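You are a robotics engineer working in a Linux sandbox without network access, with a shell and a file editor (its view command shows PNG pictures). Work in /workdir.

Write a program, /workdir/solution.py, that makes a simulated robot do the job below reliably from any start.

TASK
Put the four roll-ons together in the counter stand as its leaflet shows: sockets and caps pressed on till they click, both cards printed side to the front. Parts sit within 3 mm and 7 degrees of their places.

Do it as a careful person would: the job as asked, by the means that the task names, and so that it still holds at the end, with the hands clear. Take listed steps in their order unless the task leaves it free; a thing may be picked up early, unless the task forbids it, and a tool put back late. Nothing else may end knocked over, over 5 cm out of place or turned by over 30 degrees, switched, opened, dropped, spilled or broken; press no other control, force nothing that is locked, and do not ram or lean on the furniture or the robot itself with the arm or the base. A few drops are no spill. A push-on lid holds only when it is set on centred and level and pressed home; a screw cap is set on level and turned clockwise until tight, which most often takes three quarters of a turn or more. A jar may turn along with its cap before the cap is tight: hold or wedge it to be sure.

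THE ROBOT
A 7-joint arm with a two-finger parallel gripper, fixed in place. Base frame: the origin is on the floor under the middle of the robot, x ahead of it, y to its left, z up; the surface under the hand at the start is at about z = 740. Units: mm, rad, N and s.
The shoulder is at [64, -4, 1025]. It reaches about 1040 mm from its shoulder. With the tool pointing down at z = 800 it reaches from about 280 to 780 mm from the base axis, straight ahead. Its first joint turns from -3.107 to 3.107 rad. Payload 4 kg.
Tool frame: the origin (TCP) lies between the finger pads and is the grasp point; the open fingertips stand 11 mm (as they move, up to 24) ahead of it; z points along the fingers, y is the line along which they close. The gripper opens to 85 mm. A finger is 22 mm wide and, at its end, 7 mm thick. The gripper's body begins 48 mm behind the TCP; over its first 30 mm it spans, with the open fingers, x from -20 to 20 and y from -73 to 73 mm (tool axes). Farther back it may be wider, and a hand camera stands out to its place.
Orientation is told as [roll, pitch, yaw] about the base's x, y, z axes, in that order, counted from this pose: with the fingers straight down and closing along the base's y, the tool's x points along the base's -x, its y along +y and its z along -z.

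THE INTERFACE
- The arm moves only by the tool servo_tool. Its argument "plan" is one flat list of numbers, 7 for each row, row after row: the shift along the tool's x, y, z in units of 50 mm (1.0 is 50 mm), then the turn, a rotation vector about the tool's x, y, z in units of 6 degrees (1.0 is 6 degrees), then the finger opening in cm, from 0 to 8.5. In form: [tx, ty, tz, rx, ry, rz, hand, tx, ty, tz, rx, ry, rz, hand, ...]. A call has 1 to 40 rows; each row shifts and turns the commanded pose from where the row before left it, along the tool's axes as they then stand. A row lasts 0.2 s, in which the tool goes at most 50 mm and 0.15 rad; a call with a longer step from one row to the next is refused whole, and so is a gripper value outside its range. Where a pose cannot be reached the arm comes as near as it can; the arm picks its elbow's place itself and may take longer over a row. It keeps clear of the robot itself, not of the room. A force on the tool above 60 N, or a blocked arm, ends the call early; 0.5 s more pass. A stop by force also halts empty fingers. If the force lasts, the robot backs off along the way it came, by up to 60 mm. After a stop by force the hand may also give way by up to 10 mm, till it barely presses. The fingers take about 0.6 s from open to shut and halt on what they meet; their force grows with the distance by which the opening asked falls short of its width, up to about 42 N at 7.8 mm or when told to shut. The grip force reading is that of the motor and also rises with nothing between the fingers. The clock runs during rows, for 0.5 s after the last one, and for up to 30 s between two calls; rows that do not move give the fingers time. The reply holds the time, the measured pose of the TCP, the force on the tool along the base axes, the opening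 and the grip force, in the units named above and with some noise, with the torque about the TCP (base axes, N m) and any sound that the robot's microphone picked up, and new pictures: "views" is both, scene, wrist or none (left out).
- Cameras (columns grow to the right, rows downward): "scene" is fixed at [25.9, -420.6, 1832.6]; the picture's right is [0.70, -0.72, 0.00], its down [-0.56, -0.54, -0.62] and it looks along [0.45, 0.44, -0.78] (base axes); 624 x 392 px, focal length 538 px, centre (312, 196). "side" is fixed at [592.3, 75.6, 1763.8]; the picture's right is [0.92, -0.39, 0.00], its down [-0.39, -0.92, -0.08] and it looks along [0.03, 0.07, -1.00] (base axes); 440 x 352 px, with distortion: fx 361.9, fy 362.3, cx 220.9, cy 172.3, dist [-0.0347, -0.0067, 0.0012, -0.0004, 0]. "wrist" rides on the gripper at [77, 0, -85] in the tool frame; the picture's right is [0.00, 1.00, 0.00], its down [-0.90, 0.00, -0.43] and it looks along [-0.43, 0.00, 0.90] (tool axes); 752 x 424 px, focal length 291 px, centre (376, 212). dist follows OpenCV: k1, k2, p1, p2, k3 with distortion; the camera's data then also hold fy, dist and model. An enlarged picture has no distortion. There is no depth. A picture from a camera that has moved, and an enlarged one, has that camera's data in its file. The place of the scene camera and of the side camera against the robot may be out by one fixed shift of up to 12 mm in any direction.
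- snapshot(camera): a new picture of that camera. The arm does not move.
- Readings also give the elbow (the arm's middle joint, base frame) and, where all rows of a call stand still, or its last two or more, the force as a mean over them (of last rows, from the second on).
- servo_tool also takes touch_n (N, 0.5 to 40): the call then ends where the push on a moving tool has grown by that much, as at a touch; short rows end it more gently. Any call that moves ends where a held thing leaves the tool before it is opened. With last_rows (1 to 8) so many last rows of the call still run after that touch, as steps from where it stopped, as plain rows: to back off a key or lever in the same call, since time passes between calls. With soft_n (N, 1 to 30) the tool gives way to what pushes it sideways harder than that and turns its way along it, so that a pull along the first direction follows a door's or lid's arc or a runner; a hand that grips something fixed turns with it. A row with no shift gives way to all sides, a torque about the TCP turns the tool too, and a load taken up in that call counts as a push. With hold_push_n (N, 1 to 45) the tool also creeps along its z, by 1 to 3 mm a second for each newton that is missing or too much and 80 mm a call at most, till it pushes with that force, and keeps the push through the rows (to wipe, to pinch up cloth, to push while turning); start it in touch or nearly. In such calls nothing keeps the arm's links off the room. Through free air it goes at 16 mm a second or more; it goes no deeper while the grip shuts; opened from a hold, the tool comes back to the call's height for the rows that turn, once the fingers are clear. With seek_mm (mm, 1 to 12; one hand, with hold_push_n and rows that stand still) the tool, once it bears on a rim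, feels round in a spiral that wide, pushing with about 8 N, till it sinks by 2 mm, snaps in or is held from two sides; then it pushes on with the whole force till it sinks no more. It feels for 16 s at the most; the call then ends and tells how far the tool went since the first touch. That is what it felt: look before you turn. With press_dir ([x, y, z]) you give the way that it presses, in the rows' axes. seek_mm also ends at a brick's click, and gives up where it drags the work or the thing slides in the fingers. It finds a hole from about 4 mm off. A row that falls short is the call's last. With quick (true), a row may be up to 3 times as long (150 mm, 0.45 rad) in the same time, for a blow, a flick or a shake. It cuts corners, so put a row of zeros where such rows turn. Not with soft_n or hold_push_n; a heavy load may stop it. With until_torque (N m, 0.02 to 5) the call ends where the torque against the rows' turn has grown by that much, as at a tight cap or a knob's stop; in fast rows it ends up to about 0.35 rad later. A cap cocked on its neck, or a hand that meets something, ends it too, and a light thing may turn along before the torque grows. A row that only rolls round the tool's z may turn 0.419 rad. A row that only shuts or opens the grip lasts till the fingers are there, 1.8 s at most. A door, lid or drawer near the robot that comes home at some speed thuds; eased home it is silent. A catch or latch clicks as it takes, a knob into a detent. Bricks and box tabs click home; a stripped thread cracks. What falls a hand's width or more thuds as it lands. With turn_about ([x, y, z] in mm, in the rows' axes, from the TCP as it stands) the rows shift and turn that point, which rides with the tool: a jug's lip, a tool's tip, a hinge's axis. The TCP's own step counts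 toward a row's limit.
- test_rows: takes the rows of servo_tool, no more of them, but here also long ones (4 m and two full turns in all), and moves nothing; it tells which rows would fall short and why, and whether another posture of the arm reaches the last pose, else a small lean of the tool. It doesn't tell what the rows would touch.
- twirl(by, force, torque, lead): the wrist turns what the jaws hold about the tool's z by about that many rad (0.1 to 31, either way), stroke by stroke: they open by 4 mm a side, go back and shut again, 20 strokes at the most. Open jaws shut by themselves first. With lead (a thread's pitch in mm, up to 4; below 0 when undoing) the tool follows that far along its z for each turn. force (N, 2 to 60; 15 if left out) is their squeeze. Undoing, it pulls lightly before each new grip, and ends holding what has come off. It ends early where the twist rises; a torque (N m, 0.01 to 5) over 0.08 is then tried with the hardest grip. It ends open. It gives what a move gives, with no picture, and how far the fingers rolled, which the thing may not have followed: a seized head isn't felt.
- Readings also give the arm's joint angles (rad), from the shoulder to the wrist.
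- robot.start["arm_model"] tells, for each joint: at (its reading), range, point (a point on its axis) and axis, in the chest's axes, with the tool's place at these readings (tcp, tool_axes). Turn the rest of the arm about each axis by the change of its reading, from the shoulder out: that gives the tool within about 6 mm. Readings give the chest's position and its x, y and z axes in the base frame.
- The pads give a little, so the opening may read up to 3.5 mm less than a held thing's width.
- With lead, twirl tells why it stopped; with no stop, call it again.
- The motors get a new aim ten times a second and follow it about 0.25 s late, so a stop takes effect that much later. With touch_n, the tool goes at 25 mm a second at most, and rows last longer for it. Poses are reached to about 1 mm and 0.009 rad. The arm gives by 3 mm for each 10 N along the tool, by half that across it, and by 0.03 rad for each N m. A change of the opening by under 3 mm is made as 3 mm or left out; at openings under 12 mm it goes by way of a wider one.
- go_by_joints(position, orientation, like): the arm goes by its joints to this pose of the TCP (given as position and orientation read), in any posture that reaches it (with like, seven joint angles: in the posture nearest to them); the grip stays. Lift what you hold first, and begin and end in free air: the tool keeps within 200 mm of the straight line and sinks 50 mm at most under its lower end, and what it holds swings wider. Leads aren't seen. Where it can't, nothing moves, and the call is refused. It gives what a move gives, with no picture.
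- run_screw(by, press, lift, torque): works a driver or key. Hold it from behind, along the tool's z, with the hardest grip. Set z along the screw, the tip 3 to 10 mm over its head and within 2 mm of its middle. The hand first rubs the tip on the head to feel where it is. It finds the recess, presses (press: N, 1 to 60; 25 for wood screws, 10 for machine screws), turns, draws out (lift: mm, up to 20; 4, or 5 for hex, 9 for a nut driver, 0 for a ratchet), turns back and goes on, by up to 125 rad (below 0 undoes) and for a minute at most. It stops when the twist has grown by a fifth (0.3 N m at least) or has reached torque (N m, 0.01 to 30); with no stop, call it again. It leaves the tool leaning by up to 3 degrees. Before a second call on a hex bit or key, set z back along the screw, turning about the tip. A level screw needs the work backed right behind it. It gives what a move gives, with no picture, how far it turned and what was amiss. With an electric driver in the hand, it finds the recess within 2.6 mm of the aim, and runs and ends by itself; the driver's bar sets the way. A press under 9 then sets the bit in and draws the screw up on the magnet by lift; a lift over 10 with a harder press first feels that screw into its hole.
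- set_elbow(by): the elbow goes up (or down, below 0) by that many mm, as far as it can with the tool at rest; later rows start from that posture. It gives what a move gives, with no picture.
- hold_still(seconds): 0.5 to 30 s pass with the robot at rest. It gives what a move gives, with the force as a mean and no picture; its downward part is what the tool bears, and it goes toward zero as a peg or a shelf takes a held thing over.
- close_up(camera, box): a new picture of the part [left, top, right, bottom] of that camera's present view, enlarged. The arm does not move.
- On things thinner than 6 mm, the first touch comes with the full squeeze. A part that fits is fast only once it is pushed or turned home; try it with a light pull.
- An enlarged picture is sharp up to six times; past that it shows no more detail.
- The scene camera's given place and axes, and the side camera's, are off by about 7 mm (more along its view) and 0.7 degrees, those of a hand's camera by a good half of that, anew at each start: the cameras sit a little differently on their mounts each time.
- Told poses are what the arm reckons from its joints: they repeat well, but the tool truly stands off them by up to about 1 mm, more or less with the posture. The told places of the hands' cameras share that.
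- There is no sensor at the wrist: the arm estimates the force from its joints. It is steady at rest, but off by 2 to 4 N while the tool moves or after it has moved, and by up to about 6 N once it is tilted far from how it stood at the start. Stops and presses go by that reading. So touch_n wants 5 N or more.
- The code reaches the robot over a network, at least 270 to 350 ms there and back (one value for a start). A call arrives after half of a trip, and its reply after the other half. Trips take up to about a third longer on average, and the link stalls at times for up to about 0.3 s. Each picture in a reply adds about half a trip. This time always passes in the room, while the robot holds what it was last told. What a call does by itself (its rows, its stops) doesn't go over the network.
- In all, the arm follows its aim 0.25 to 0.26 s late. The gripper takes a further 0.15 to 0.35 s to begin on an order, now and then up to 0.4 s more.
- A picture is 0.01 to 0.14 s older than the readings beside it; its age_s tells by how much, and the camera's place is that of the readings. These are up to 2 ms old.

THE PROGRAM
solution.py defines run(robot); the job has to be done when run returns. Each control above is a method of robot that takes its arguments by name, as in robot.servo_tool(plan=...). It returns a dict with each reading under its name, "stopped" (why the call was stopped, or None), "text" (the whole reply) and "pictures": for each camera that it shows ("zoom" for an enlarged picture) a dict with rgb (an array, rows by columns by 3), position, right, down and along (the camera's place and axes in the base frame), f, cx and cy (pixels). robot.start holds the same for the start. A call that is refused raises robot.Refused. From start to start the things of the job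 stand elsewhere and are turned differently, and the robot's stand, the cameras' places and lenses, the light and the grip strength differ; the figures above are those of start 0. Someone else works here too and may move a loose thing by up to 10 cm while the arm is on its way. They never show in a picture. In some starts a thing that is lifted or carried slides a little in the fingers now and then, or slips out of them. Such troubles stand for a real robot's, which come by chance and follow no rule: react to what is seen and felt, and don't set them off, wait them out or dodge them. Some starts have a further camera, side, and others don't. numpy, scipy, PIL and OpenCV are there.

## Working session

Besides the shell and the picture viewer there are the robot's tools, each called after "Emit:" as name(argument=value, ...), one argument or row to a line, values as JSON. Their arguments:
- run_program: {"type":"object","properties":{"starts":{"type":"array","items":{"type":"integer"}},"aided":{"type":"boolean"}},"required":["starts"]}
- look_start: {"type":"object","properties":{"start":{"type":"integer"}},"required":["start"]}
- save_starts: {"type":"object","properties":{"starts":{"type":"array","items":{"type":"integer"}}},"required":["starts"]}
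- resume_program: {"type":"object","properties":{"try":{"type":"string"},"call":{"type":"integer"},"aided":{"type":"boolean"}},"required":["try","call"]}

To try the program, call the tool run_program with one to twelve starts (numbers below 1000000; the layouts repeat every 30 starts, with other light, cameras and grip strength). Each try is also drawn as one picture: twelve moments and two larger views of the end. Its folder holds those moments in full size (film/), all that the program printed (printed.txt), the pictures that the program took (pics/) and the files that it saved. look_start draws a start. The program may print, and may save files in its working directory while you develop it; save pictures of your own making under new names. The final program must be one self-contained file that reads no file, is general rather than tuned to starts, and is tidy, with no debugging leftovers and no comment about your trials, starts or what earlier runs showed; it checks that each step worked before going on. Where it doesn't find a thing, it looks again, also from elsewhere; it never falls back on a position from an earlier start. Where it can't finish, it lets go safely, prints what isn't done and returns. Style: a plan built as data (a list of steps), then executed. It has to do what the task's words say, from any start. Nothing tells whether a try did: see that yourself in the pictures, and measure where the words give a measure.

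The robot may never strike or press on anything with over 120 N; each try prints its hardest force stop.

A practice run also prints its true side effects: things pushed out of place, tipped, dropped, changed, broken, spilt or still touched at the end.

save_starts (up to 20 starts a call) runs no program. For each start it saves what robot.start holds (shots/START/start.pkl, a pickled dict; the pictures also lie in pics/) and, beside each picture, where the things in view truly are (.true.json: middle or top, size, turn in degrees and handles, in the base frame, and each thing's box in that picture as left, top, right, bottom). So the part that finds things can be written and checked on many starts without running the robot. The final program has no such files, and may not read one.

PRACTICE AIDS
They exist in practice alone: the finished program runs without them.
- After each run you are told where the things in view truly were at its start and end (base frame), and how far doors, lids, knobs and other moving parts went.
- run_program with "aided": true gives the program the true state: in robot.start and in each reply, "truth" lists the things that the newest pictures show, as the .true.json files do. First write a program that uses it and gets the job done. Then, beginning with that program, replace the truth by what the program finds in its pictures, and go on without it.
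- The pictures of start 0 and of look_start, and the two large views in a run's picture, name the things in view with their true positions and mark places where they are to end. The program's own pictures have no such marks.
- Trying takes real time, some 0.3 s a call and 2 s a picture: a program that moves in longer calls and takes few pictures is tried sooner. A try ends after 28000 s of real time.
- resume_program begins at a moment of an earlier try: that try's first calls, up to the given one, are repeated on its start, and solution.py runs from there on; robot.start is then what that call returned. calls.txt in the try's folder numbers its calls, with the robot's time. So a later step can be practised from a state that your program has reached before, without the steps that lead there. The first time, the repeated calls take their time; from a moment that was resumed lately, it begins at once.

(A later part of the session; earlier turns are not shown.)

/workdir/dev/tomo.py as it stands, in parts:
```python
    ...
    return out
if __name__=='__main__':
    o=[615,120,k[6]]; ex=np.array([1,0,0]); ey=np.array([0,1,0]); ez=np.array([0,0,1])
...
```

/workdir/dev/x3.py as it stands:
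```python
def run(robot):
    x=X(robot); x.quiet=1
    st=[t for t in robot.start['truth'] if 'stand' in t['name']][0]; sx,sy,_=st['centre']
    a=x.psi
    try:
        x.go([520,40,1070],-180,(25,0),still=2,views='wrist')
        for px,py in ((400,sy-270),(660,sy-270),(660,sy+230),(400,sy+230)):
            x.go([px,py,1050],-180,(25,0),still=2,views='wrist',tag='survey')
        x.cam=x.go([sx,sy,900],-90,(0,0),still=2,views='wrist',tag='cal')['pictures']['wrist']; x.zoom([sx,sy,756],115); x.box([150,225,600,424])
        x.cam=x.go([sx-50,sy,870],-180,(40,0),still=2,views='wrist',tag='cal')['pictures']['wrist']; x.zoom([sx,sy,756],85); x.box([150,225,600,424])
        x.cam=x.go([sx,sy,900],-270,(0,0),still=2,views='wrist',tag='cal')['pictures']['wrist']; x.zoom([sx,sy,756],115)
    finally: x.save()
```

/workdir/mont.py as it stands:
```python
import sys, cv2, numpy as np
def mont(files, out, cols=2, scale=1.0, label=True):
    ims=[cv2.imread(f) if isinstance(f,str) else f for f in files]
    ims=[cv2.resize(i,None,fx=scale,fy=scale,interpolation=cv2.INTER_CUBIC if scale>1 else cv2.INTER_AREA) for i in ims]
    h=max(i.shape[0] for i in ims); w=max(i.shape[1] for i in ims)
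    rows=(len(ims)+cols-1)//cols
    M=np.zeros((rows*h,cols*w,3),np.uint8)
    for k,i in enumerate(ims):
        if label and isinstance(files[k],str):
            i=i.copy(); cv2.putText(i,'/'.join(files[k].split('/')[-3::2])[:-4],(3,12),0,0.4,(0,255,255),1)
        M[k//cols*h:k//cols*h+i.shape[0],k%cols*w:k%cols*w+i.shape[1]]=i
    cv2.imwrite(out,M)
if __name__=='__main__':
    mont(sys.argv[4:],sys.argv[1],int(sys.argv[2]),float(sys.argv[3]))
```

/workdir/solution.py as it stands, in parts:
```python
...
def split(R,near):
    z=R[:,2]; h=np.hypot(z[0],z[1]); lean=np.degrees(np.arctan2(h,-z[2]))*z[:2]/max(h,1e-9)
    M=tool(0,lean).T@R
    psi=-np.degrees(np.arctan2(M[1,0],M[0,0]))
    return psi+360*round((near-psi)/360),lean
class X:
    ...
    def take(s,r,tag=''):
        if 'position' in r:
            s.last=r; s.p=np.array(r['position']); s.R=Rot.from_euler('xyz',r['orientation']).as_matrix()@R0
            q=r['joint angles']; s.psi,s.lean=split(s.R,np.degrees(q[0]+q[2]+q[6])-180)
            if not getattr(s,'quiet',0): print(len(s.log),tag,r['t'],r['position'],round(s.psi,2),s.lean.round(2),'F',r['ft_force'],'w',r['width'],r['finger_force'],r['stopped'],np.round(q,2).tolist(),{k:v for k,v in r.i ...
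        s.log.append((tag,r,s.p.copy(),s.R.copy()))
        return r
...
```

```bash
cd /workdir
mkdir -p dev/src; cat > dev/src/10_geometry.py <<'E'
import itertools
from collections import namedtuple

import cv2
import numpy as np
from scipy import ndimage
from scipy.spatial.transform import Rotation


# ---------------------------------------------------------------- frames (4 x 4, mm and rad)

X, Y, Z = np.eye(3)


def frame(position=(0, 0, 0), turn=(0, 0, 0)):
    """The frame at a position, turned by a rotation vector or matrix."""
    T = np.eye(4)
    turn = np.asarray(turn, float)
    T[:3, :3] = turn if turn.ndim == 2 else cv2.Rodrigues(turn)[0]
    T[:3, 3] = position
    return T


def inverse(T):
    return frame(-T[:3, 3] @ T[:3, :3], T[:3, :3].T)


def apply(T, points):
    return np.asarray(points, float) @ T[:3, :3].T + T[:3, 3]


def shifted(T, by):
    return frame(by) @ T


def turn_of(T):
    return Rotation.from_matrix(T[:3, :3]).as_rotvec()


def heading(T):
    return np.arctan2(T[1, 0], T[0, 0])


def tilt_of(T):
    return np.arccos(np.clip(T[2, 2], -1, 1))


def wrap(angle):
    return (angle + np.pi) % (2 * np.pi) - np.pi


def length(v):
    return np.sqrt(np.sum(np.square(v), axis=-1))


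def unit(v):
    return v / np.maximum(length(v), 1e-9)[..., None]


def direction(angle):
    return np.stack([np.cos(angle), np.sin(angle), np.zeros_like(angle)], axis=-1)


# ---------------------------------------------------------------- solids and their edges
# An edge sample is a row: point, tangent, the way across the edge, and the hue that falls
# off in that way (all zeros where any change of colour will do).

PLAIN = np.zeros(3)
GREEN = np.array([-1.0, 1.0, 0.0])
RED = np.array([1.0, -1.0, 0.0])
WHITE = np.array([-0.5, 0.0, 0.7])
YELLOW = np.array([0.25, 0.25, -0.5])
BRIGHT = np.array([0.2, 0.2, 0.2])


def samples(points, tangent, across, hue):
    return np.hstack([np.broadcast_to(a, points.shape) for a in (points, tangent, across, hue)])


def segment(a, b, across, hue=PLAIN, step=4.0):
    a, b = np.asarray(a, float), np.asarray(b, float)
    n = max(2, int(length(b - a) / step))
    points = a + (b - a) * ((np.arange(n) + 0.5) / n)[:, None]
    return samples(points, unit(b - a), across, hue)


def ring(centre, radius, hue=PLAIN, across=None, step=2.0):
    out = direction(np.linspace(0, 2 * np.pi, max(12, int(2 * np.pi * radius / step)), False))
    return samples(np.asarray(centre) + radius * out, np.cross(Z, out),
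                   out if across is None else across, hue)


def clip_rays(start, way, low, high):
    """The stretch of start + t * way, 0 < t < 1, that lies between the bounds."""
    way = np.where(np.abs(way) < 1e-9, 1e-9, way)
    a, b = (low - start) / way, (high - start) / way
    return np.maximum(np.minimum(a, b).max(1), 0), np.minimum(np.maximum(a, b).min(1), 1)


class Box:
    def __init__(self, xs, ys, zs):
        self.low, self.high = np.sort(np.array([xs, ys, zs], float), axis=1).T

    def distance(self, points):
        q = np.maximum(self.low - points, points - self.high)
        return length(np.maximum(q, 0)) + np.minimum(q.max(-1), 0)

    def hides(self, points, eye, margin):
        enter, leave = clip_rays(points, eye - points, self.low - margin, self.high + margin)
        return enter < leave

    def surface(self, step):
        axes = [np.linspace(a, b, 1 + int(np.ceil((b - a) / step)))
                for a, b in zip(self.low, self.high)]
        grid = np.stack(np.meshgrid(*axes), -1).reshape(-1, 3)
        return grid[self.distance(grid) > -1e-6]

    def edges(self, eye, hue, creases=False, step=4.0):
        """The outline as seen from the eye, and with creases the edges inside it."""
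        found, bounds = [], {-1: self.low, 1: self.high}
        for (i, j), si, sj in itertools.product(((0, 1), (1, 2), (2, 0)), (-1, 1), (-1, 1)):
            facing = sum(int(s * (eye[k] - bounds[s][k]) > 0) for k, s in ((i, si), (j, sj)))
            if facing == 1 or (facing == 2 and creases):
                ends, across = np.array([self.low, self.high]), np.zeros(3)
                ends[:, i], ends[:, j], across[i], across[j] = bounds[si][i], bounds[sj][j], si, sj
                found.append(segment(*ends, across, hue if facing == 1 else PLAIN, step))
        return np.vstack(found)


class Round:
    """A convex solid turned about z from a profile of (radius, height), foot first."""

    def __init__(self, profile, at=(0, 0, 0)):
        self.profile, self.at = np.array(profile, float), np.array(at, float)
        self.radius, self.low, self.high = self.profile[:, 0].max(), profile[0][1], profile[-1][1]

    def distance(self, points):
        p = points - self.at
        q = np.stack([length(p[..., :2]) - self.radius,
                      np.maximum(self.low - p[..., 2], p[..., 2] - self.high)], -1)
        return length(np.maximum(q, 0)) + np.minimum(q.max(-1), 0)

    def hides(self, points, eye, margin):
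        start, way = points - self.at, eye - points
        enter, leave = clip_rays(start[:, 2:], way[:, 2:], self.low - margin, self.high + margin)
        t = -np.sum(start[:, :2] * way[:, :2], 1) / np.maximum(np.sum(way[:, :2] ** 2, 1), 1e-9)
        nearest = start + np.clip(t, enter, leave)[:, None] * way
        return (enter < leave) & (length(nearest[:, :2]) < self.radius + margin)

    def surface(self, step):
        return np.vstack([ring(self.at + z * Z, self.radius, step=step)[:, :3] for z in
                          np.linspace(self.low, self.high, 2 + int((self.high - self.low) / step))])

    def edges(self, eye, hue, ends=(True, True), step=2.0):
        """The outline as seen from the eye; ends tells whether foot and top count."""
        eye, found = eye - self.at, []
        rise = unit(np.diff(self.profile, axis=0))
        normals = np.vstack([[0, -1], rise[:, ::-1] * [1, -1], [0, 1]])
        for k, (r, z) in enumerate(self.profile):
            if (k == 0 and not ends[0]) or (k == len(rise) and not ends[1]):
                continue
            rim = ring(z * Z, r, hue, step=step)
            below, above = (n[0] * rim[:, 6:9] + n[1] * Z for n in normals[k:k + 2])
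            rim[:, 6:9] = below + above
            sight = eye - rim[:, :3]
            found.append(rim[np.sum(below * sight, 1) * np.sum(above * sight, 1) < 0])
        for (r0, z0), (r1, z1), (nr, nz) in zip(self.profile, self.profile[1:], normals[1:]):
            cosine = (nr * r0 + nz * (z0 - eye[2])) / max(nr * length(eye[:2]), 1e-9)
            if abs(cosine) < 1:
                for out in direction(np.arctan2(eye[1], eye[0]) + np.arccos(cosine) * np.array([-1, 1])):
                    found.append(segment(r0 * out + z0 * Z, r1 * out + z1 * Z, nr * out + nz * Z, hue, step))
        found = np.vstack(found + [np.zeros((0, 12))])
        found[:, :3] += self.at
        return found


def near_side(rim, eye):
    """The samples of a ring round the z axis that lie on the wall facing the eye."""
    return rim[np.sum(unit(rim[:, :3] * [1, 1, 0]) * unit(eye - rim[:, :3]), 1) > 0.2]
E
cat > dev/src/30_vision.py <<'E'
# ---------------------------------------------------------------- pictures

CAMERA_IN_TOOL = frame((76.9, 0, -84.1), np.array([[0, 1, 0], [-0.9027, 0, -0.4303], [-0.4303, 0, 0.9027]]).T)


class Camera:
    """What is learnt about a camera: how it truly sits, and how the table looks to it."""

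    def __init__(self):
        self.mount = np.eye(4)
        self.table_colour = np.array([180.0, 150.0, 105.0])


class View:
    """One picture, with colours scaled so that the table is grey."""

    def __init__(self, picture, camera, opening=None):
        axes = np.array([picture['right'], picture['down'], picture['along']]).T
        self.told = frame(picture['position'], Rotation.from_matrix(axes).as_matrix())
        self.camera, self.rgb, self.f = camera, picture['rgb'], picture['f']
        self.centre = np.array([picture['cx'], picture['cy']]) - 0.5
        self.size = np.array(self.rgb.shape[1::-1])
        self.tool = self.told @ inverse(CAMERA_IN_TOOL)
        self.hand = [] if opening is None else [(s, self.tool @ T) for s, T in finger_solids(opening)]

    @property
    def pose(self):
        return self.told @ self.camera.mount

    @property
    def colours(self):
        return cv2.GaussianBlur((self.rgb / self.camera.table_colour).astype(np.float32), (0, 0), 0.6)

    def pixels(self, local):
        return self.centre + self.f * local[..., :2] / np.maximum(local[..., 2:], 1e-3)

    def project(self, points):
        return self.pixels(apply(inverse(self.pose), points))

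    def shows(self, pixels, border=0):
        return np.all((pixels >= border) & (pixels <= self.size - 1 - border), axis=-1)

    def rays(self, pixels):
        flat = (pixels - self.centre) / self.f
        return np.concatenate([flat, np.ones(flat.shape[:-1] + (1,))], -1) @ self.pose[:3, :3].T

    def on_level(self, pixels, z):
        rays, eye = self.rays(pixels), self.pose[:3, 3]
        return eye + rays * ((z - eye[2]) / np.minimum(rays[..., 2], -1e-3))[..., None]


def read(image, pixels, outside=0):
    at = np.clip(pixels, -1e4, 1e4).astype(np.float32)
    return cv2.remap(image, at[..., 0], at[..., 1], cv2.INTER_LINEAR, borderValue=outside)


def hidden(points, eye, solids, margin):
    """Which points lie behind one of the (solid, pose) pairs."""
    out = np.zeros(len(points), bool)
    for solid, pose in solids:
        back = inverse(pose)
        out |= solid.hides(apply(back, points), apply(back, eye), margin)
    return out


# ---------------------------------------------------------------- fitting shapes to edges

Sighting = namedtuple('Sighting', 'view camera shape pose blockers')
Match = namedtuple('Match', 'points normals targets scale weight')


def match_edges(sighting, reach):
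    """Looks across each visible model edge, up to reach mm, for its edge in the picture."""
    view, camera, shape, pose, blockers = sighting
    eye = apply(inverse(pose), camera[:3, 3])
    edges = shape.edges(eye)
    lifted = edges[:, :3] + 1.5 * unit(eye - edges[:, :3])
    seen = ~hidden(lifted, eye, [(s, np.eye(4)) for s in shape.screens], -0.3)
    seen &= ~hidden(apply(pose, lifted), camera[:3, 3], blockers, 0.6)
    local = inverse(camera) @ pose
    seen &= view.shows(view.pixels(apply(local, edges[:, :3])), 4)
    points, tangent, across, hue = np.split(edges[seen], 4, axis=1)
    if not len(points):
        return Match(points, np.zeros((0, 2)), np.zeros((0, 2)), np.zeros(0), np.zeros(0))
    at, ahead, beside = (view.pixels(apply(local, points + 0.2 * d)) for d in (0, tangent, across))
    along = unit(ahead - at)
    normals = along[:, ::-1] * [1, -1]
    normals *= np.where(np.sum(normals * (beside - at), 1) < 0, -1, 1)[:, None]
    scale = view.f / apply(local, points)[:, 2]
    span = max(reach * np.median(scale), 2.0)
    step = max(0.5, span / 16)
    offsets = step * np.arange(-int(span / step) - 4, int(span / step) + 5)
    lines = at[:, None] + offsets[:, None] * normals[:, None]
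    colours = view.colours
    profile = sum(read(colours, lines + k * along[:, None]) for k in (-1.5, 0, 1.5)) / 3
    fall = -4 * ndimage.gaussian_filter1d(profile, 1.3, axis=1, order=1)
    strength = np.where(hue.any(1)[:, None], np.sum(fall * hue[:, None], 2), 0.4 * length(fall))
    strength /= np.sqrt(np.maximum(profile.mean((1, 2)), 0.2))[:, None]
    left, mid, right = strength[:, 2:-4], strength[:, 3:-3], strength[:, 4:-2]
    peak = (mid >= left) & (mid > right) & (mid > 0.025) & view.shows(lines[:, 3:-3], 2)
    best = np.argmax(peak * np.sqrt(np.abs(mid)) / (1 + (offsets[3:-3] / span) ** 2), axis=1)
    left, mid, right, peak = (a[np.arange(len(best)), best] for a in (left, mid, right, peak))
    offset = offsets[3:-3][best] + step * 0.5 * (right - left) / np.maximum(2 * mid - left - right, 1e-6)
    return Match(points, normals, at + (peak * offset)[:, None] * normals, scale, peak * np.clip(mid / 0.1, 0, 1))


def misses(sighting, match):
    """How far, in mm, the model's edges are from those found in the picture."""
    at = sighting.view.pixels(apply(inverse(sighting.camera) @ sighting.pose, match.points))
    return np.sum((at - match.targets) * match.normals, 1) / match.scale


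def align(sightings, spread, reaches):
    """Finds the numbers x, each about as large as its spread, with which sightings(x) fit.

    Returns x and, for each sighting, how many edge samples fit and how many were in view.
    """
    spread = np.asarray(spread, float)
    x, free = np.zeros(len(spread)), np.flatnonzero(spread)
    for reach in reaches:
        matches = [match_edges(s, reach) for s in sightings(x)]
        weight = np.concatenate([m.weight for m in matches])
        noise = np.maximum(reach / 4, 0.3 / np.concatenate([m.scale for m in matches]))

        def errors(x):
            return np.concatenate([misses(s, m) for s, m in zip(sightings(x), matches)]) / noise

        now = errors(x)
        slope = np.array([errors(x + 0.01 * spread * (np.arange(len(x)) == k)) - now for k in free]).T / 0.01
        move = np.zeros(len(free))
        for _ in range(8):
            trust = 0.25 * weight / (1 + (now + slope @ move) ** 2)
            move = -np.linalg.solve((slope.T * trust) @ slope + np.eye(len(free)),
                                    (slope.T * trust) @ now + x[free] / spread[free])
        x[free] += move * spread[free]
    counts = [(np.sum((m.weight > 0) & (np.abs(misses(s, m)) < np.maximum(reach / 2, 0.8 / m.scale))), len(m.weight))
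              for s, m in zip(sightings(x), matches)]
    return x, np.array(counts)


Fit = namedtuple('Fit', 'pose share seen')
SLIDE = (10, 10, 0, 0, 0, 0)
SLIDE_AND_TURN = (10, 10, 0, 0, 0, 0.2)


def fit(shape, pose, views, spread, reaches=(5, 3, 1.5, 0.8), blockers=()):
    """Moves a shape along and about its own axes until its edges fit the views."""
    def sightings(x):
        moved = pose @ frame(x[:3], x[3:])
        return [Sighting(v, v.pose, shape, moved, v.hand + list(blockers)) for v in views]

    x, counts = align(sightings, spread, reaches)
    good, seen = counts.sum(0)
    return Fit(pose @ frame(x[:3], x[3:]), good / max(seen, 1), seen)
E
cat > dev/src/20_shapes.py <<'E'
# ---------------------------------------------------------------- the parts

class Shape:
    """A part's form in its own frame: the origin under its middle, z up."""
    solids = screens = ()


class Stand(Shape):
    """x runs along the row of wells and y to the back."""
    deck, row = 14.0, -1.0
    header_slot, ticket_slot = np.array([0, 44.0, 32.0]), np.array([0, -46.0, 26.0])
    boxes = screens = (Box((-128, 128), (-56, 56), (0, deck)), Box((-128, 128), (34, 54), (deck, 32)),
                       Box((-45, 45), (-56, -36), (deck, 26)))
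    pegs = (Round([(4, 0), (4, 10), (2, 14)], (-116, row, deck)), Round([(4, 0), (4, 10), (2, 14)], (116, row, deck)))
    solids = boxes + pegs

    def edges(self, eye):
        found = [self.boxes[0].edges(eye, RED)] + [b.edges(eye, PLAIN, True) for b in self.boxes[1:]]
        for (_, y, z), half in ((self.header_slot, 91), (self.ticket_slot, 31)):
            for s in (-1, 1):
                found.append(segment((-half, y + 2 * s, z - 2), (half, y + 2 * s, z - 2), s * Y, -BRIGHT))
                found.append(segment((s * half, y - 2, z - 2), (s * half, y + 2, z - 2), s * X, -BRIGHT))
        return np.vstack(found + [p.edges(eye, PLAIN, (False, True)) for p in self.pegs])


class Plate(Shape):
    wells, height = (-78, -26, 26, 78), 16
    solids = screens = (Box((-126, 126), (-27, 27), (0, height)),)

    def edges(self, eye):
        found = [self.solids[0].edges(eye, GREEN)]
        for x, radius in [(x, 19.5) for x in self.wells] + [(-116, 4.7), (116, 4.7)]:
            found.append(ring((x, 0, self.height), radius, -GREEN))
        return np.vstack(found)


class Pads(Shape):
    """The pads of the open fingers, in the tool's frame."""

    def edges(self, eye):
        found = []
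        for s in (-1, 1):
            for a, b, across, hue in (((11, 50, -20), (11, 50, 5), Y, PLAIN), ((11, 44, -20), (11, 44, 5), Y, PLAIN),
                                      ((-11, 42.7, -20), (-11, 42.7, 3), -Y, -BRIGHT),
                                      ((-4, 42.7, 11), (4, 42.7, 11), -Y, -BRIGHT),
                                      ((9, 45, 10), (9, 49, 10), Z, PLAIN), ((11, 45, -26.5), (11, 49, -26.5), Z, PLAIN)):
                flip = np.array([1, s, 1])
                found.append(segment(a * flip, b * flip, across * flip, hue, 0.8))
        return np.vstack(found)


# ---------------------------------------------------------------- the hand

def knuckle(opening):
    """Where a finger's link meets the finger, as the tool's y and z."""
    return np.array([opening / 2 + 7.5, np.sqrt(57.5 ** 2 - (opening / 2 - 5.7) ** 2) - 77.5])


def fingertip(opening):
    return knuckle(opening)[1] + 44.5


def finger_solids(opening):
    """The fingers and their links as (solid, pose) pairs in the tool's frame."""
    gap, joint, tip = opening / 2, knuckle(opening), fingertip(opening)
    swing = 0.8 * (1 - opening / 85)
    crank = np.array([30.6, -83.5]) + 31.7 * direction(swing - 0.12)[:2]
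    heel = joint + (18, -6.5)
    found = []
    for side in (np.eye(4), frame(turn=np.pi * Z)):
        for solid in (Box((-11, 11), (gap, gap + 7.5), (tip - 38, tip)),
                      Box((-8, 8), (gap + 7.5, gap + 14), (tip - 38, tip - 10))):
            found.append((solid, side))
        for a, b, half in (((13.2, -77.5), joint, 19.5), (joint, heel, 14), (heel, crank, 14), ((30.6, -83.5), crank, 14)):
            way = np.subtract(b, a)
            found.append((Box((-half, half), (-6, length(way) + 6), (-6.5, 6.5)),
                          side @ frame((0, *a), np.arctan2(way[1], way[0]) * X)))
    return found + [(Box((-20, 20), (-30, 30), (-100, -64)), np.eye(4))]
E
cat > dev/core.py <<'E'
import glob as _g, pickle, sys
for _f in sorted(_g.glob('/workdir/dev/src/*.py')): exec(compile(open(_f).read(),_f,'exec'))
sys.path.insert(0,'/workdir')
from mont import mont
np.set_printoptions(suppress=True,precision=3,linewidth=170)
def load(run,cam=None):
    cam=cam or Camera(); out={}; w=85
    for i,(tag,r,p,R) in enumerate(pickle.load(open(f'/workdir/runs/{run}/log.pkl','rb'))):
        w=r.get('width',w)
        for k,c in r.get('pictures',{}).items():
            if k=='wrist' or (k=='zoom' and tag!='zoom_scene'): out[i]=View(c,cam,w); out[i].tag=tag
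    return out,cam
def draw(view,items,reach=None,s=1):
    im=cv2.resize(np.ascontiguousarray(view.rgb[...,::-1]),None,fx=s,fy=s,interpolation=cv2.INTER_CUBIC)
    for shape,pose in items:
        sg=Sighting(view,view.pose,shape,pose,[] if isinstance(shape,Pads) else view.hand); m=match_edges(sg,reach or 1)
        at=view.project(apply(pose,m.points))
        for a,t,w in zip(at,m.targets,m.weight):
            a=((a+.5)*s-.5)*16; t=((t+.5)*s-.5)*16
            if reach and w>0: cv2.line(im,tuple(a.astype(int)),tuple(t.astype(int)),(255,255,0),1,cv2.LINE_AA,4)
            cv2.circle(im,tuple(a.astype(int)),12,(255,0,255) if w>0 else (0,0,255),-1,cv2.LINE_AA,4)
    return im
E
cd dev; python3 - <<'E'
from core import *
V,cam=load('005_start0'); k=np.load('k005.npy'); cam.mount=frame(k[:3],k[3:6]*.01)
st=frame((615,120,k[6]),-np.pi/2*Z); pl=frame((464,150,k[6]),np.radians(65)*Z)
f=fit(Stand(),st,[V[i] for i in (22,28,32,35,40)],SLIDE_AND_TURN); print(f)
g=fit(Plate(),pl,[V[i] for i in (22,28,32,44)],SLIDE_AND_TURN); print(g)
mont([draw(V[28],[(Stand(),f.pose)],2),draw(V[40],[(Stand(),f.pose)],2),draw(V[44],[(Plate(),g.pose)],2),draw(V[23],[(Pads(),V[23].tool)],2)],'../v/a.png',2,1)
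E
```

```text
Fit(pose=array([[ -0.001,   1.   ,   0.   , 614.483],
       [ -1.   ,  -0.001,   0.   , 119.82 ],
       [  0.   ,   0.   ,   1.   , 738.325],
       [  0.   ,   0.   ,   0.   ,   1.   ]]), share=np.float64(0.5545361875637105), seen=np.int64(1962))
Fit(pose=array([[  0.416,  -0.909,   0.   , 463.534],
       [  0.909,   0.416,   0.   , 148.99 ],
       [  0.   ,   0.   ,   1.   , 738.325],
       [  0.   ,   0.   ,   0.   ,   1.   ]]), share=np.float64(0.4090909090909091), seen=np.int64(836))
```

View /workdir/v/a.png

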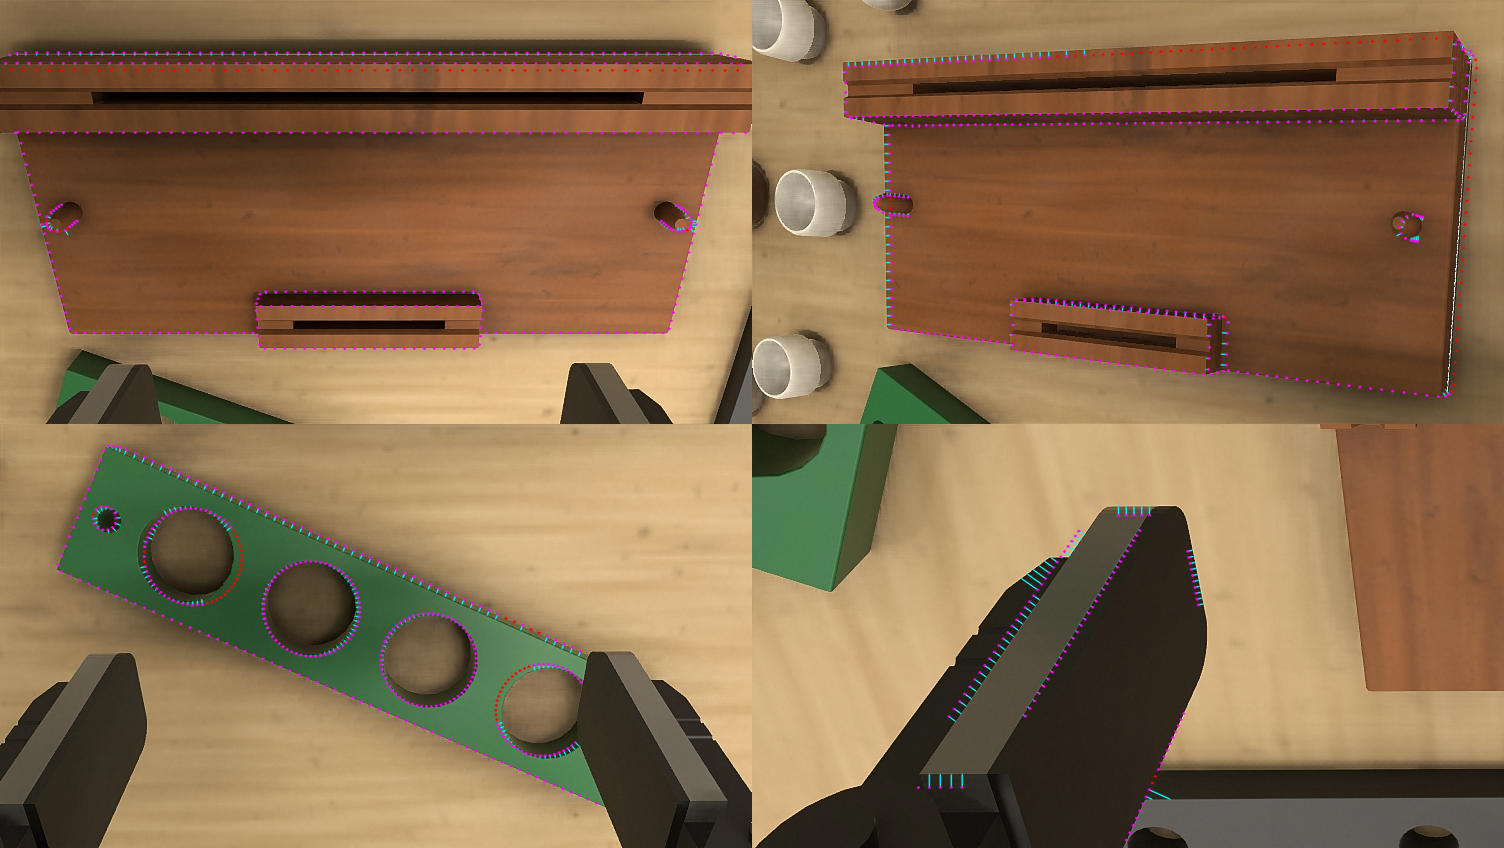

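```bash
cd /workdir/dev; sed -i 's/lifted = edges\[:, :3\] + 1.5 \*/lifted = edges[:, :3] + 4 */' src/30_vision.py; cat > joint.py <<'E'
from core import *
from scipy.spatial import cKDTree
import json, glob
def truth(s):
    T={}
    for f in glob.glob(f'/workdir/shots/{s}/pics/*.true.json'):
        for t in json.load(open(f))['things']: T[(t['name'],tuple(t['centre']))]=t
    o={}
    for t in T.values(): o.setdefault(t['name'].split()[-1],[]).append(t)
    return o
def joint(sights,x,sig,names,shapefn,reaches,x0=None):
    """sights: list of (view, shapename, fn(x)->(camera,pose), idx list). shape params are x[:len(names)]"""
    n=len(names); x0=x.copy() if x0 is None else x0
    for reach in reaches:
        mk=lambda x:shapefn(dict(zip(names,x[:n])))
        S=mk(x); Sd=[mk(x+0.01*(np.arange(len(x))==k)) for k in range(n)]
        dep={}
        rows=[]
        for view,nm,fn,idx in sights:
            cam,pose=fn(x); sg=Sighting(view,cam,S[nm],pose,[] if nm=='pads' else view.hand); m=match_edges(sg,reach)
            if (m.weight>0).sum()<5: continue
            r=misses(sg,m); J=np.zeros((len(r),len(x))); eye=apply(inverse(pose),cam[:3,3])
            for k in idx:
                d=sig[k]*1e-3; c2,p2=fn(x+d*(np.arange(len(x))==k)); J[:,k]=(misses(sg._replace(camera=c2,pose=p2),m)-r)/d
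            for k in range(n):
                if not names[k].startswith(nm[:2]+'_'): continue
                e=Sd[k][nm].edges(eye)[:,:3]; d,i=cKDTree(e).query(m.points)
                J[:,k]=np.where(d<.06,(misses(sg,m._replace(points=e[i]))-r)/.01,0)
            noise=np.maximum(reach/4,.3/m.scale); rows.append((J/noise[:,None],r/noise,m.weight,nm,r))
        from scipy import sparse
        J=sparse.vstack([sparse.csr_matrix(a[0]*sig) for a in rows]).tocsr(); r=np.concatenate([a[1] for a in rows]); w=np.concatenate([a[2] for a in rows]); mv=np.zeros(len(x))
        for _ in range(8):
            t=.25*w/(1+(r+J@mv)**2); H=(J.T@J.multiply(t[:,None])).toarray()+np.eye(len(x))
            mv=-np.linalg.solve(H,J.T@(t*r)+(x-x0)/sig)
        x=x+mv*sig
        print(reach,{nm:round(float(np.median(np.abs(np.concatenate([a[4][a[2]>0] for a in rows if a[3]==nm])))),3) for nm in set(a[3] for a in rows)})
    sd=np.sqrt(np.diag(np.linalg.inv(H)))*sig
    print('  '.join(f'{k}={v:.2f}({s:.2f})' for k,v,s in zip(names,x,sd)))
    return x
E
cat > m1.py <<'E'
from joint import *
G=dict(st_hx=126,st_y0=-56,st_y1=56,st_deck=12.5,st_bx=126,st_by0=-56,st_by1=56,st_rx=128,st_r0=34,st_r1=56,st_rz=32,st_tx=45,st_t0=-56,st_t1=-36,st_tz=26,st_hs=91,st_hs0=43,st_hs1=47,st_hsz=30,st_ts=31,st_ts0=-48,st_ts1=-44,st_tsz=24,
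 st_px=114,st_py=-1,st_pr=4,st_pz1=22,st_pz2=26,st_pr2=2,pl_hx=126,pl_hy=27,pl_h=16,pl_w1=25,pl_w2=75,pl_r=19,pl_px=114,pl_pr=4.7,
 pa_o=49.3,pa_i=44.2,pa_f=42.7,pa_t=12,pa_e=11.5,pa_b=-25.5,pa_x=11)
def shapes(g):
    class St(Shape):
        screens=(Box((-g['st_hx'],g['st_hx']),(g['st_y0'],g['st_y1']),(0,g['st_deck'])),Box((-g['st_rx'],g['st_rx']),(g['st_r0'],g['st_r1']),(g['st_deck'],g['st_rz'])),Box((-g['st_tx'],g['st_tx']),(g['st_t0'],g['st_t1']),(g['st_deck'],g['st_tz'])))
        def edges(s,eye):
            top=s.screens[0].edges(eye,RED,step=3.93); bot=Box((-g['st_bx'],g['st_bx']),(g['st_by0'],g['st_by1']),(0,g['st_deck'])).edges(eye,RED,step=3.93)
            f=[top[top[:,2]>g['st_deck']-.01],bot[bot[:,2]<.01]]
            for b in s.screens[1:]:
                e=b.edges(eye,PLAIN,True,step=3.93); f.append(e[e[:,2]>b.high[2]-.01])
            for k in ('st_hs','st_ts'):
                h,y0,y1,z=g[k],g[k+'0'],g[k+'1'],g[k+'z']
                for sg,y in ((-1,y0),(1,y1)):
                    f.append(segment((-h,y,z),(h,y,z),sg*Y,-BRIGHT,3.93)); f.append(segment((sg*h,y0,z),(sg*h,y1,z),sg*X,-BRIGHT,.93))
            for sg in (-1,1):
                f.append(Round([(g['st_pr'],g['st_deck']),(g['st_pr'],g['st_pz1']),(g['st_pr2'],g['st_pz2'])],(sg*g['st_px'],g['st_py'],0)).edges(eye,PLAIN,step=.93))
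            return np.vstack(f)
    class Pl(Shape):
        screens=(Box((-g['pl_hx'],g['pl_hx']),(-g['pl_hy'],g['pl_hy']),(0,g['pl_h'])),)
        def edges(s,eye):
            f=[s.screens[0].edges(eye,GREEN,step=3.93)]
            for x,r in ((g['pl_w1'],g['pl_r']),(g['pl_w2'],g['pl_r']),(g['pl_px'],g['pl_pr'])):
                f+=[ring((sg*x,0,g['pl_h']),r,-GREEN) for sg in(-1,1)]
            return np.vstack(f)
    class Pa(Shape):
        def edges(s,eye):
            f=[]
            for sg in (-1,1):
                for a,b,ac,hue in (((11,g['pa_o'],-22),(11,g['pa_o'],5),Y,PLAIN),((11,g['pa_i'],-22),(11,g['pa_i'],5),Y,BRIGHT*-1),((-g['pa_x'],g['pa_f'],-22),(-g['pa_x'],g['pa_f'],3),-Y,-BRIGHT),
                    ((-4,g['pa_f'],g['pa_t']),(4,g['pa_f'],g['pa_t']),-Y,-BRIGHT),((9,45,g['pa_e']),(9,49,g['pa_e']),Z,PLAIN),((11,45,g['pa_b']),(11,49,g['pa_b']),Z,-BRIGHT)):
                    fl=np.array([1,sg,1]); f.append(segment(a*fl,b*fl,ac*fl,hue,.77))
            return np.vstack(f)
    return dict(stand=St(),plate=Pl(),pads=Pa())
if __name__=='__main__':
    names=list(G); x=list(G.values()); sig=[1.5]*len(x); sights=[]; info=[]
    for k in ('pa_f','pa_x'): sig[names.index(k)]=.01
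    def new(vals,s):
        i=list(range(len(x),len(x)+len(vals))); x.extend(vals); sig.extend(s); return i
    for s in [0]+list(range(31,40)):
        V,cam=load('005_start0' if s==0 else f'006_start{s}'); T=truth(s)
        im=new([0]*6,[3]*3+[.01]*3); iz=new([740],[2])
        ip={nm:new([*T[nm][0]['centre'][:2],np.radians(T[nm][0]['yaw'])],[5,5,.1]) for nm in('stand','plate')}
        info.append((s,im,iz,ip,T)); last=None
        for i,v in V.items():
            if i==0: continue
            if last is None or np.abs(v.told[:3,3]-last).max()>1: iv=new([0]*6,[.4]*3+[.0007]*3); last=v.told[:3,3]
            for nm in ('stand','plate'):
                def fn(x,v=v,iv=iv,im=im,iz=iz,p=ip[nm]): return v.told@frame(x[iv[:3]],x[iv[3:]])@frame(x[im[:3]],x[im[3:]]),frame((x[p[0]],x[p[1]],x[iz[0]]),x[p[2]]*Z)
                sights.append((v,nm,fn,iv+im+iz+ip[nm]))
            if v.f>400:
                sights.append((v,'pads',lambda x,v=v,im=im:(v.told@frame(x[im[:3]],x[im[3:]]),v.tool),im))
    x=np.array(x,float); sig=np.array(sig); x0=x.copy(); n=len(names)
    s2=sig.copy(); s2[:n]=1e-3
    x=joint([s for s in sights if s[1]!='pads'],x,s2,names,shapes,(8,4,2),x0)
    x=joint(sights,x,sig,names,shapes,(2,1.5,1,.7,.5,.5),x0)
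    for s,im,iz,ip,T in info: print(s,x[im],x[iz],(x-x0)[ip['stand']],(x-x0)[ip['plate']])
    pickle.dump((names,x,info),open('m1.pk','wb'))
E
time python3 m1.py
```

```text
8 {'plate': 2.708, 'stand': 2.018}
4 {'plate': 1.232, 'stand': 0.63}
2 {'plate': 0.862, 'stand': 0.34}
st_hx=126.00(0.00)  st_y0=-56.00(0.00)  st_y1=56.00(0.00)  st_deck=12.50(0.00)  st_bx=126.00(0.00)  st_by0=-56.00(0.00)  st_by1=56.00(0.00)  st_rx=128.00(0.00)  st_r0=34.00(0.00)  st_r1=56.00(0.00)  st_rz=32.00(0.00)  st_tx=45.00(0.00)  st_t0=-56.00(0.00)  st_t1=-36.00(0.00)  st_tz=26.00(0.00)  st_hs=91.00(0.00)  st_hs0=43.00(0.00)  st_hs1=47.00(0.00)  st_hsz=30.00(0.00)  st_ts=31.00(0.00)  st_ts0=-48.00(0.00)  st_ts1=-44.00(0.00)  st_tsz=24.00(0.00)  st_px=114.00(0.00)  st_py=-1.00(0.00)  st_pr=4.00(0.00)  st_pz1=22.00(0.00)  st_pz2=26.00(0.00)  st_pr2=2.00(0.00)  pl_hx=126.00(0.00)  pl_hy=27.00(0.00)  pl_h=16.00(0.00)  pl_w1=25.00(0.00)  pl_w2=75.00(0.00)  pl_r=19.00(0.00)  pl_px=114.00(0.00)  pl_pr=4.70(0.00)  pa_o=49.30(0.00)  pa_i=44.20(0.00)  pa_f=42.70(0.00)  pa_t=12.00(0.00)  pa_e=11.50(0.00)  pa_b=-25.50(0.00)  pa_x=11.00(0.00)
2 {'pads': 0.222, 'plate': 0.746, 'stand': 0.261}
1.5 {'pads': 0.018, 'plate': 0.233, 'stand': 0.181}
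1 {'pads': 0.017, 'plate': 0.147, 'stand': 0.152}
0.7 {'pads': 0.016, 'plate': 0.14, 'stand': 0.14}
0.5 {'pads': 0.016, 'plate': 0.138, 'stand': 0.136}
0.5 {'pads': 0.016, 'plate': 0.139, 'stand': 0.133}
st_hx=127.25(0.04)  st_y0=-55.66(0.42)  st_y1=56.00(1.50)  st_deck=14.16(0.05)  st_bx=126.55(0.05)  st_by0=-54.33(0.44)  st_by1=55.55(0.42)  st_rx=128.01(0.04)  st_r0=34.03(0.42)  st_r1=56.04(0.42)  st_rz=29.74(0.06)  st_tx=44.99(0.02)  st_t0=-56.04(0.42)  st_t1=-36.06(0.42)  st_tz=23.82(0.06)  st_hs=90.52(0.03)  st_hs0=42.13(0.42)  st_hs1=46.73(0.42)  st_hsz=28.89(0.06)  st_ts=30.77(0.02)  st_ts0=-49.53(0.42)  st_ts1=-43.93(0.42)  st_tsz=22.55(0.06)  st_px=114.02(0.03)  st_py=0.02(0.42)  st_pr=3.94(0.01)  st_pz1=22.59(0.10)  st_pz2=25.85(0.09)  st_pr2=3.03(0.04)  pl_hx=125.56(0.04)  pl_hy=26.66(0.01)  pl_h=13.94(0.04)  pl_w1=26.99(0.01)  pl_w2=80.96(0.02)  pl_r=19.15(0.01)  pl_px=113.98(0.04)  pl_pr=4.27(0.02)  pa_o=49.29(0.02)  pa_i=44.20(0.02)  pa_f=42.70(0.01)  pa_t=11.92(0.18)  pa_e=11.27(0.18)  pa_b=-25.61(0.18)  pa_x=11.00(0.01)
0 [ 2.079  0.199 -2.766 -0.001  0.006  0.003] [740.547] [-0.29  -0.097  0.001] [-0.07  -0.459  0.009]
31 [ 0.153 -0.315  7.561  0.001 -0.004 -0.008] [740.983] [0.003 0.272 0.002] [0.705 0.178 0.006]
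32 [-0.462 -1.39  -5.846 -0.002  0.006  0.003] [741.446] [-0.057 -1.008  0.   ] [-0.061 -0.32  -0.008]
33 [ 1.573  2.488  1.615 -0.002  0.002 -0.002] [741.807] [ 0.528  0.906 -0.007] [ 0.384 -0.261  0.   ]
34 [-1.16   0.588 -1.384 -0.001  0.007  0.001] [741.405] [0.024 0.707 0.   ] [-0.187  0.763  0.001]
35 [-2.676 -0.89   3.983  0.006 -0.    -0.002] [740.638] [ 0.355  0.865 -0.   ] [ 0.568  0.554 -0.007]
36 [-5.307  4.545 -0.839  0.003  0.004 -0.002] [741.154] [-0.409 -0.399 -0.001] [-0.416 -0.24  -0.003]
37 [ 0.405  1.574 -2.375  0.004  0.002  0.004] [741.417] [0.599 0.031 0.004] [ 0.264 -0.07  -0.002]
38 [ 3.465 -4.109 -6.073  0.001 -0.002  0.002] [741.064] [-0.279  0.315  0.001] [ 0.419 -0.36   0.005]
39 [-5.542 -1.651  6.481 -0.003 -0.002  0.004] [740.913] [-0.963  0.005 -0.008] [-0.61   0.428 -0.005]
real	3m3.581s
user	3m1.680s
sys	0m2.188s
```

```bash
cd /workdir/dev
python3 - <<'E'
s=open('src/20_shapes.py').read()
a=s.index('class Stand'); b=s.index('# ---------------------------------------------------------------- the hand')
s=s[:a]+'''class Stand(Shape):
    """x runs along the row of wells and y to the back."""
    deck = 16.0
    screens = (Box((-127.2, 127.2), (-55.5, 55.5), (3, deck)), Box((-128, 128), (34, 56), (deck, 32)),
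               Box((-45, 45), (-56, -36), (deck, 26)))
    pegs = tuple(Round([(4, 16), (4, 25), (2, 28)], (x, 0, 0)) for x in (-114, 114))
    solids = screens + pegs

    def edges(self, eye):
        found = [self.screens[0].edges(eye, RED)] + [p.edges(eye, PLAIN, (False, False)) for p in self.pegs]
        for block, half in zip(self.screens[1:], (90.5, 30.75)):
            top, y = block.high[2], (block.low[1] + block.high[1]) / 2
            edges = block.edges(eye, PLAIN, True)
            found.append(edges[edges[:, 2] > top - 0.01])
            found += [segment((s * half, y - 1.5, top - 1.2), (s * half, y + 1.5, top - 1.2), s * X, -BRIGHT, 0.5)
                      for s in (-1, 1)]
        return np.vstack(found)


class Plate(Shape):
    wells, height = (-81, -27, 27, 81), 16.0
    solids = screens = (Box((-125.6, 125.6), (-26.7, 26.7), (2, height)),)

    def edges(self, eye):
        holes = [(x, 19.15) for x in self.wells] + [(-114, 4.3), (114, 4.3)]
        return np.vstack([self.solids[0].edges(eye, GREEN)] + [ring((x, 0, self.height), r, -GREEN) for x, r in holes])


class Pads(Shape):
    """The pads of the open fingers, in the tool's frame."""
    lines = (((11, 49.3, -23), (11, 49.3, 4), Y, PLAIN), ((11, 44.2, -23), (11, 44.2, 4), Y, -BRIGHT),
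             ((-11, 42.7, -23), (-11, 42.7, 2), -Y, -BRIGHT), ((-4, 42.7, 11), (4, 42.7, 11), -Y, -BRIGHT),
             ((9, 45, 10.35), (9, 49, 10.35), Z, PLAIN), ((11, 45, -26.5), (11, 49, -26.5), Z, -BRIGHT))

    def edges(self, eye):
        return np.vstack([segment(a * flip, b * flip, across * flip, hue, 0.8)
                          for flip in np.array([(1, 1, 1), (1, -1, 1)]) for a, b, across, hue in self.lines])


'''+s[b:]
open('src/20_shapes.py','w').write(s)
E
cat > src/40_calibrate.py <<'E'
def calibrate(camera, stand, views):
    """Finds how the hand camera sits, from the finger pads and the stand seen from all round."""
    def sightings(x, with_stand=True):
        mount, place = camera.mount @ frame(x[:3], x[3:6]), stand @ frame(x[6:9], x[9] * Z)
        found = [Sighting(v, v.told @ mount, Pads(), v.tool, []) for v in views[:3]]
        for v, sway in zip(views * with_stand, x[10:].reshape(-1, 3)):
            found.append(Sighting(v, v.told @ frame(sway) @ mount, Stand(), place, v.hand))
        return found

    x, _ = align(lambda x: sightings(x, False), [4] * 3 + [0.004] * 3 + [0] * 4, (8, 5, 3, 2, 1, 0.5))
    camera.mount = camera.mount @ frame(x[:3], x[3:6])
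    x, counts = align(sightings, [2] * 3 + [0.01] * 3 + [8, 8, 2, 0.1] + [0.4] * 3 * len(views), (6, 3, 1.5, 1, 0.6, 0.6))
    camera.mount = camera.mount @ frame(x[:3], x[3:6])
    return stand @ frame(x[6:9], x[9] * Z), counts
E
cat > c1.py <<'E'
from joint import *
import time
names,xx,info=pickle.load(open('m1.pk','rb'))
for s,im,iz,ip,T in info:
    V,cam=load('005_start0' if s==0 else f'006_start{s}'); t=T['stand'][0]; t0=time.time()
    st=frame((t['centre'][0]+3,t['centre'][1]-3,740),np.radians(t['yaw']+1)*Z)
    vs=[V[i] for i in ((21,27,31,22,28,32,35,58,62) if s==0 else (6,9,12,7,10,13,1,2,3,4,5))]
    st,c=calibrate(cam,st,vs)
    print(s,cam.mount[:3,3]-xx[im[:3]],(turn_of(cam.mount)-xx[im[3:]])*1000,st[:3,3]-t['centre']+[0,0,756],(c[:,0]/np.maximum(1,c[:,1])).round(2),round(time.time()-t0,1))
    pickle.dump((cam,st),open(f'cal{s}.pk','wb'))
E
python3 c1.py
```

```text
0 [ 0.063  0.33  -0.721] [-0.323 -0.222  0.551] [ -0.665  -0.049 739.282] [0.97 0.97 0.95 0.95 0.91 0.97 0.97 0.96 0.98 0.86 0.91 0.86] 1.2
31 [-0.015  0.49  -0.755] [1.215 0.165 0.025] [ -0.049   0.223 739.837] [0.98 0.98 0.98 0.95 0.98 0.96 0.97 0.96 0.96 0.98 0.97 0.85 0.94 0.83] 1.4
32 [-0.001  0.512 -0.741] [ 1.317 -0.051 -0.026] [  0.007  -1.019 740.287] [0.95 1.   1.   0.93 0.97 0.95 0.97 0.96 0.97 0.97 0.99 0.93 0.95 0.82] 1.4
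33 [-0.039  0.569 -0.773] [1.966 0.462 0.455] [  0.731   0.834 740.788] [0.97 0.98 0.95 0.96 0.97 0.96 0.97 0.94 0.96 0.99 0.98 0.92 0.96 0.81] 1.5
34 [-0.03   0.475 -0.768] [ 1.062  0.182 -0.132] [ -0.079   0.638 740.265] [0.94 0.99 0.92 0.98 0.97 0.96 0.98 0.94 0.97 0.97 0.98 0.94 0.97 0.84] 1.4
35 [-0.046  0.427 -0.721] [ 0.55  -0.154 -0.931] [  0.131   0.864 739.473] [0.96 0.98 0.92 0.97 0.97 0.96 0.97 0.93 0.97 0.98 0.98 0.93 0.93 0.81] 1.4
36 [ 0.026  0.476 -0.722] [ 1.217 -0.196  0.237] [ -0.474  -0.346 739.965] [0.97 0.98 0.99 0.95 0.96 0.96 0.96 0.91 0.97 0.99 0.91 0.92 0.97 0.78] 1.4
37 [-0.045  0.451 -0.732] [ 0.773  0.332 -0.145] [  0.424  -0.049 740.32 ] [0.96 0.98 0.98 0.97 0.97 0.96 0.97 0.95 0.97 0.98 0.98 0.93 0.95 0.8 ] 1.3
38 [ 0.039  0.446 -0.755] [ 0.728 -0.198  0.425] [ -0.381   0.293 739.886] [0.98 0.99 1.   0.98 0.98 0.97 0.97 0.97 0.97 0.98 0.98 0.95 0.96 0.91] 1.3
39 [ 0.02   0.428 -0.734] [ 0.638 -0.203  0.116] [ -1.263   0.008 739.776] [0.97 0.97 0.99 0.94 0.97 0.95 0.97 0.95 0.97 0.98 0.97 0.94 0.94 0.82] 1.3
```

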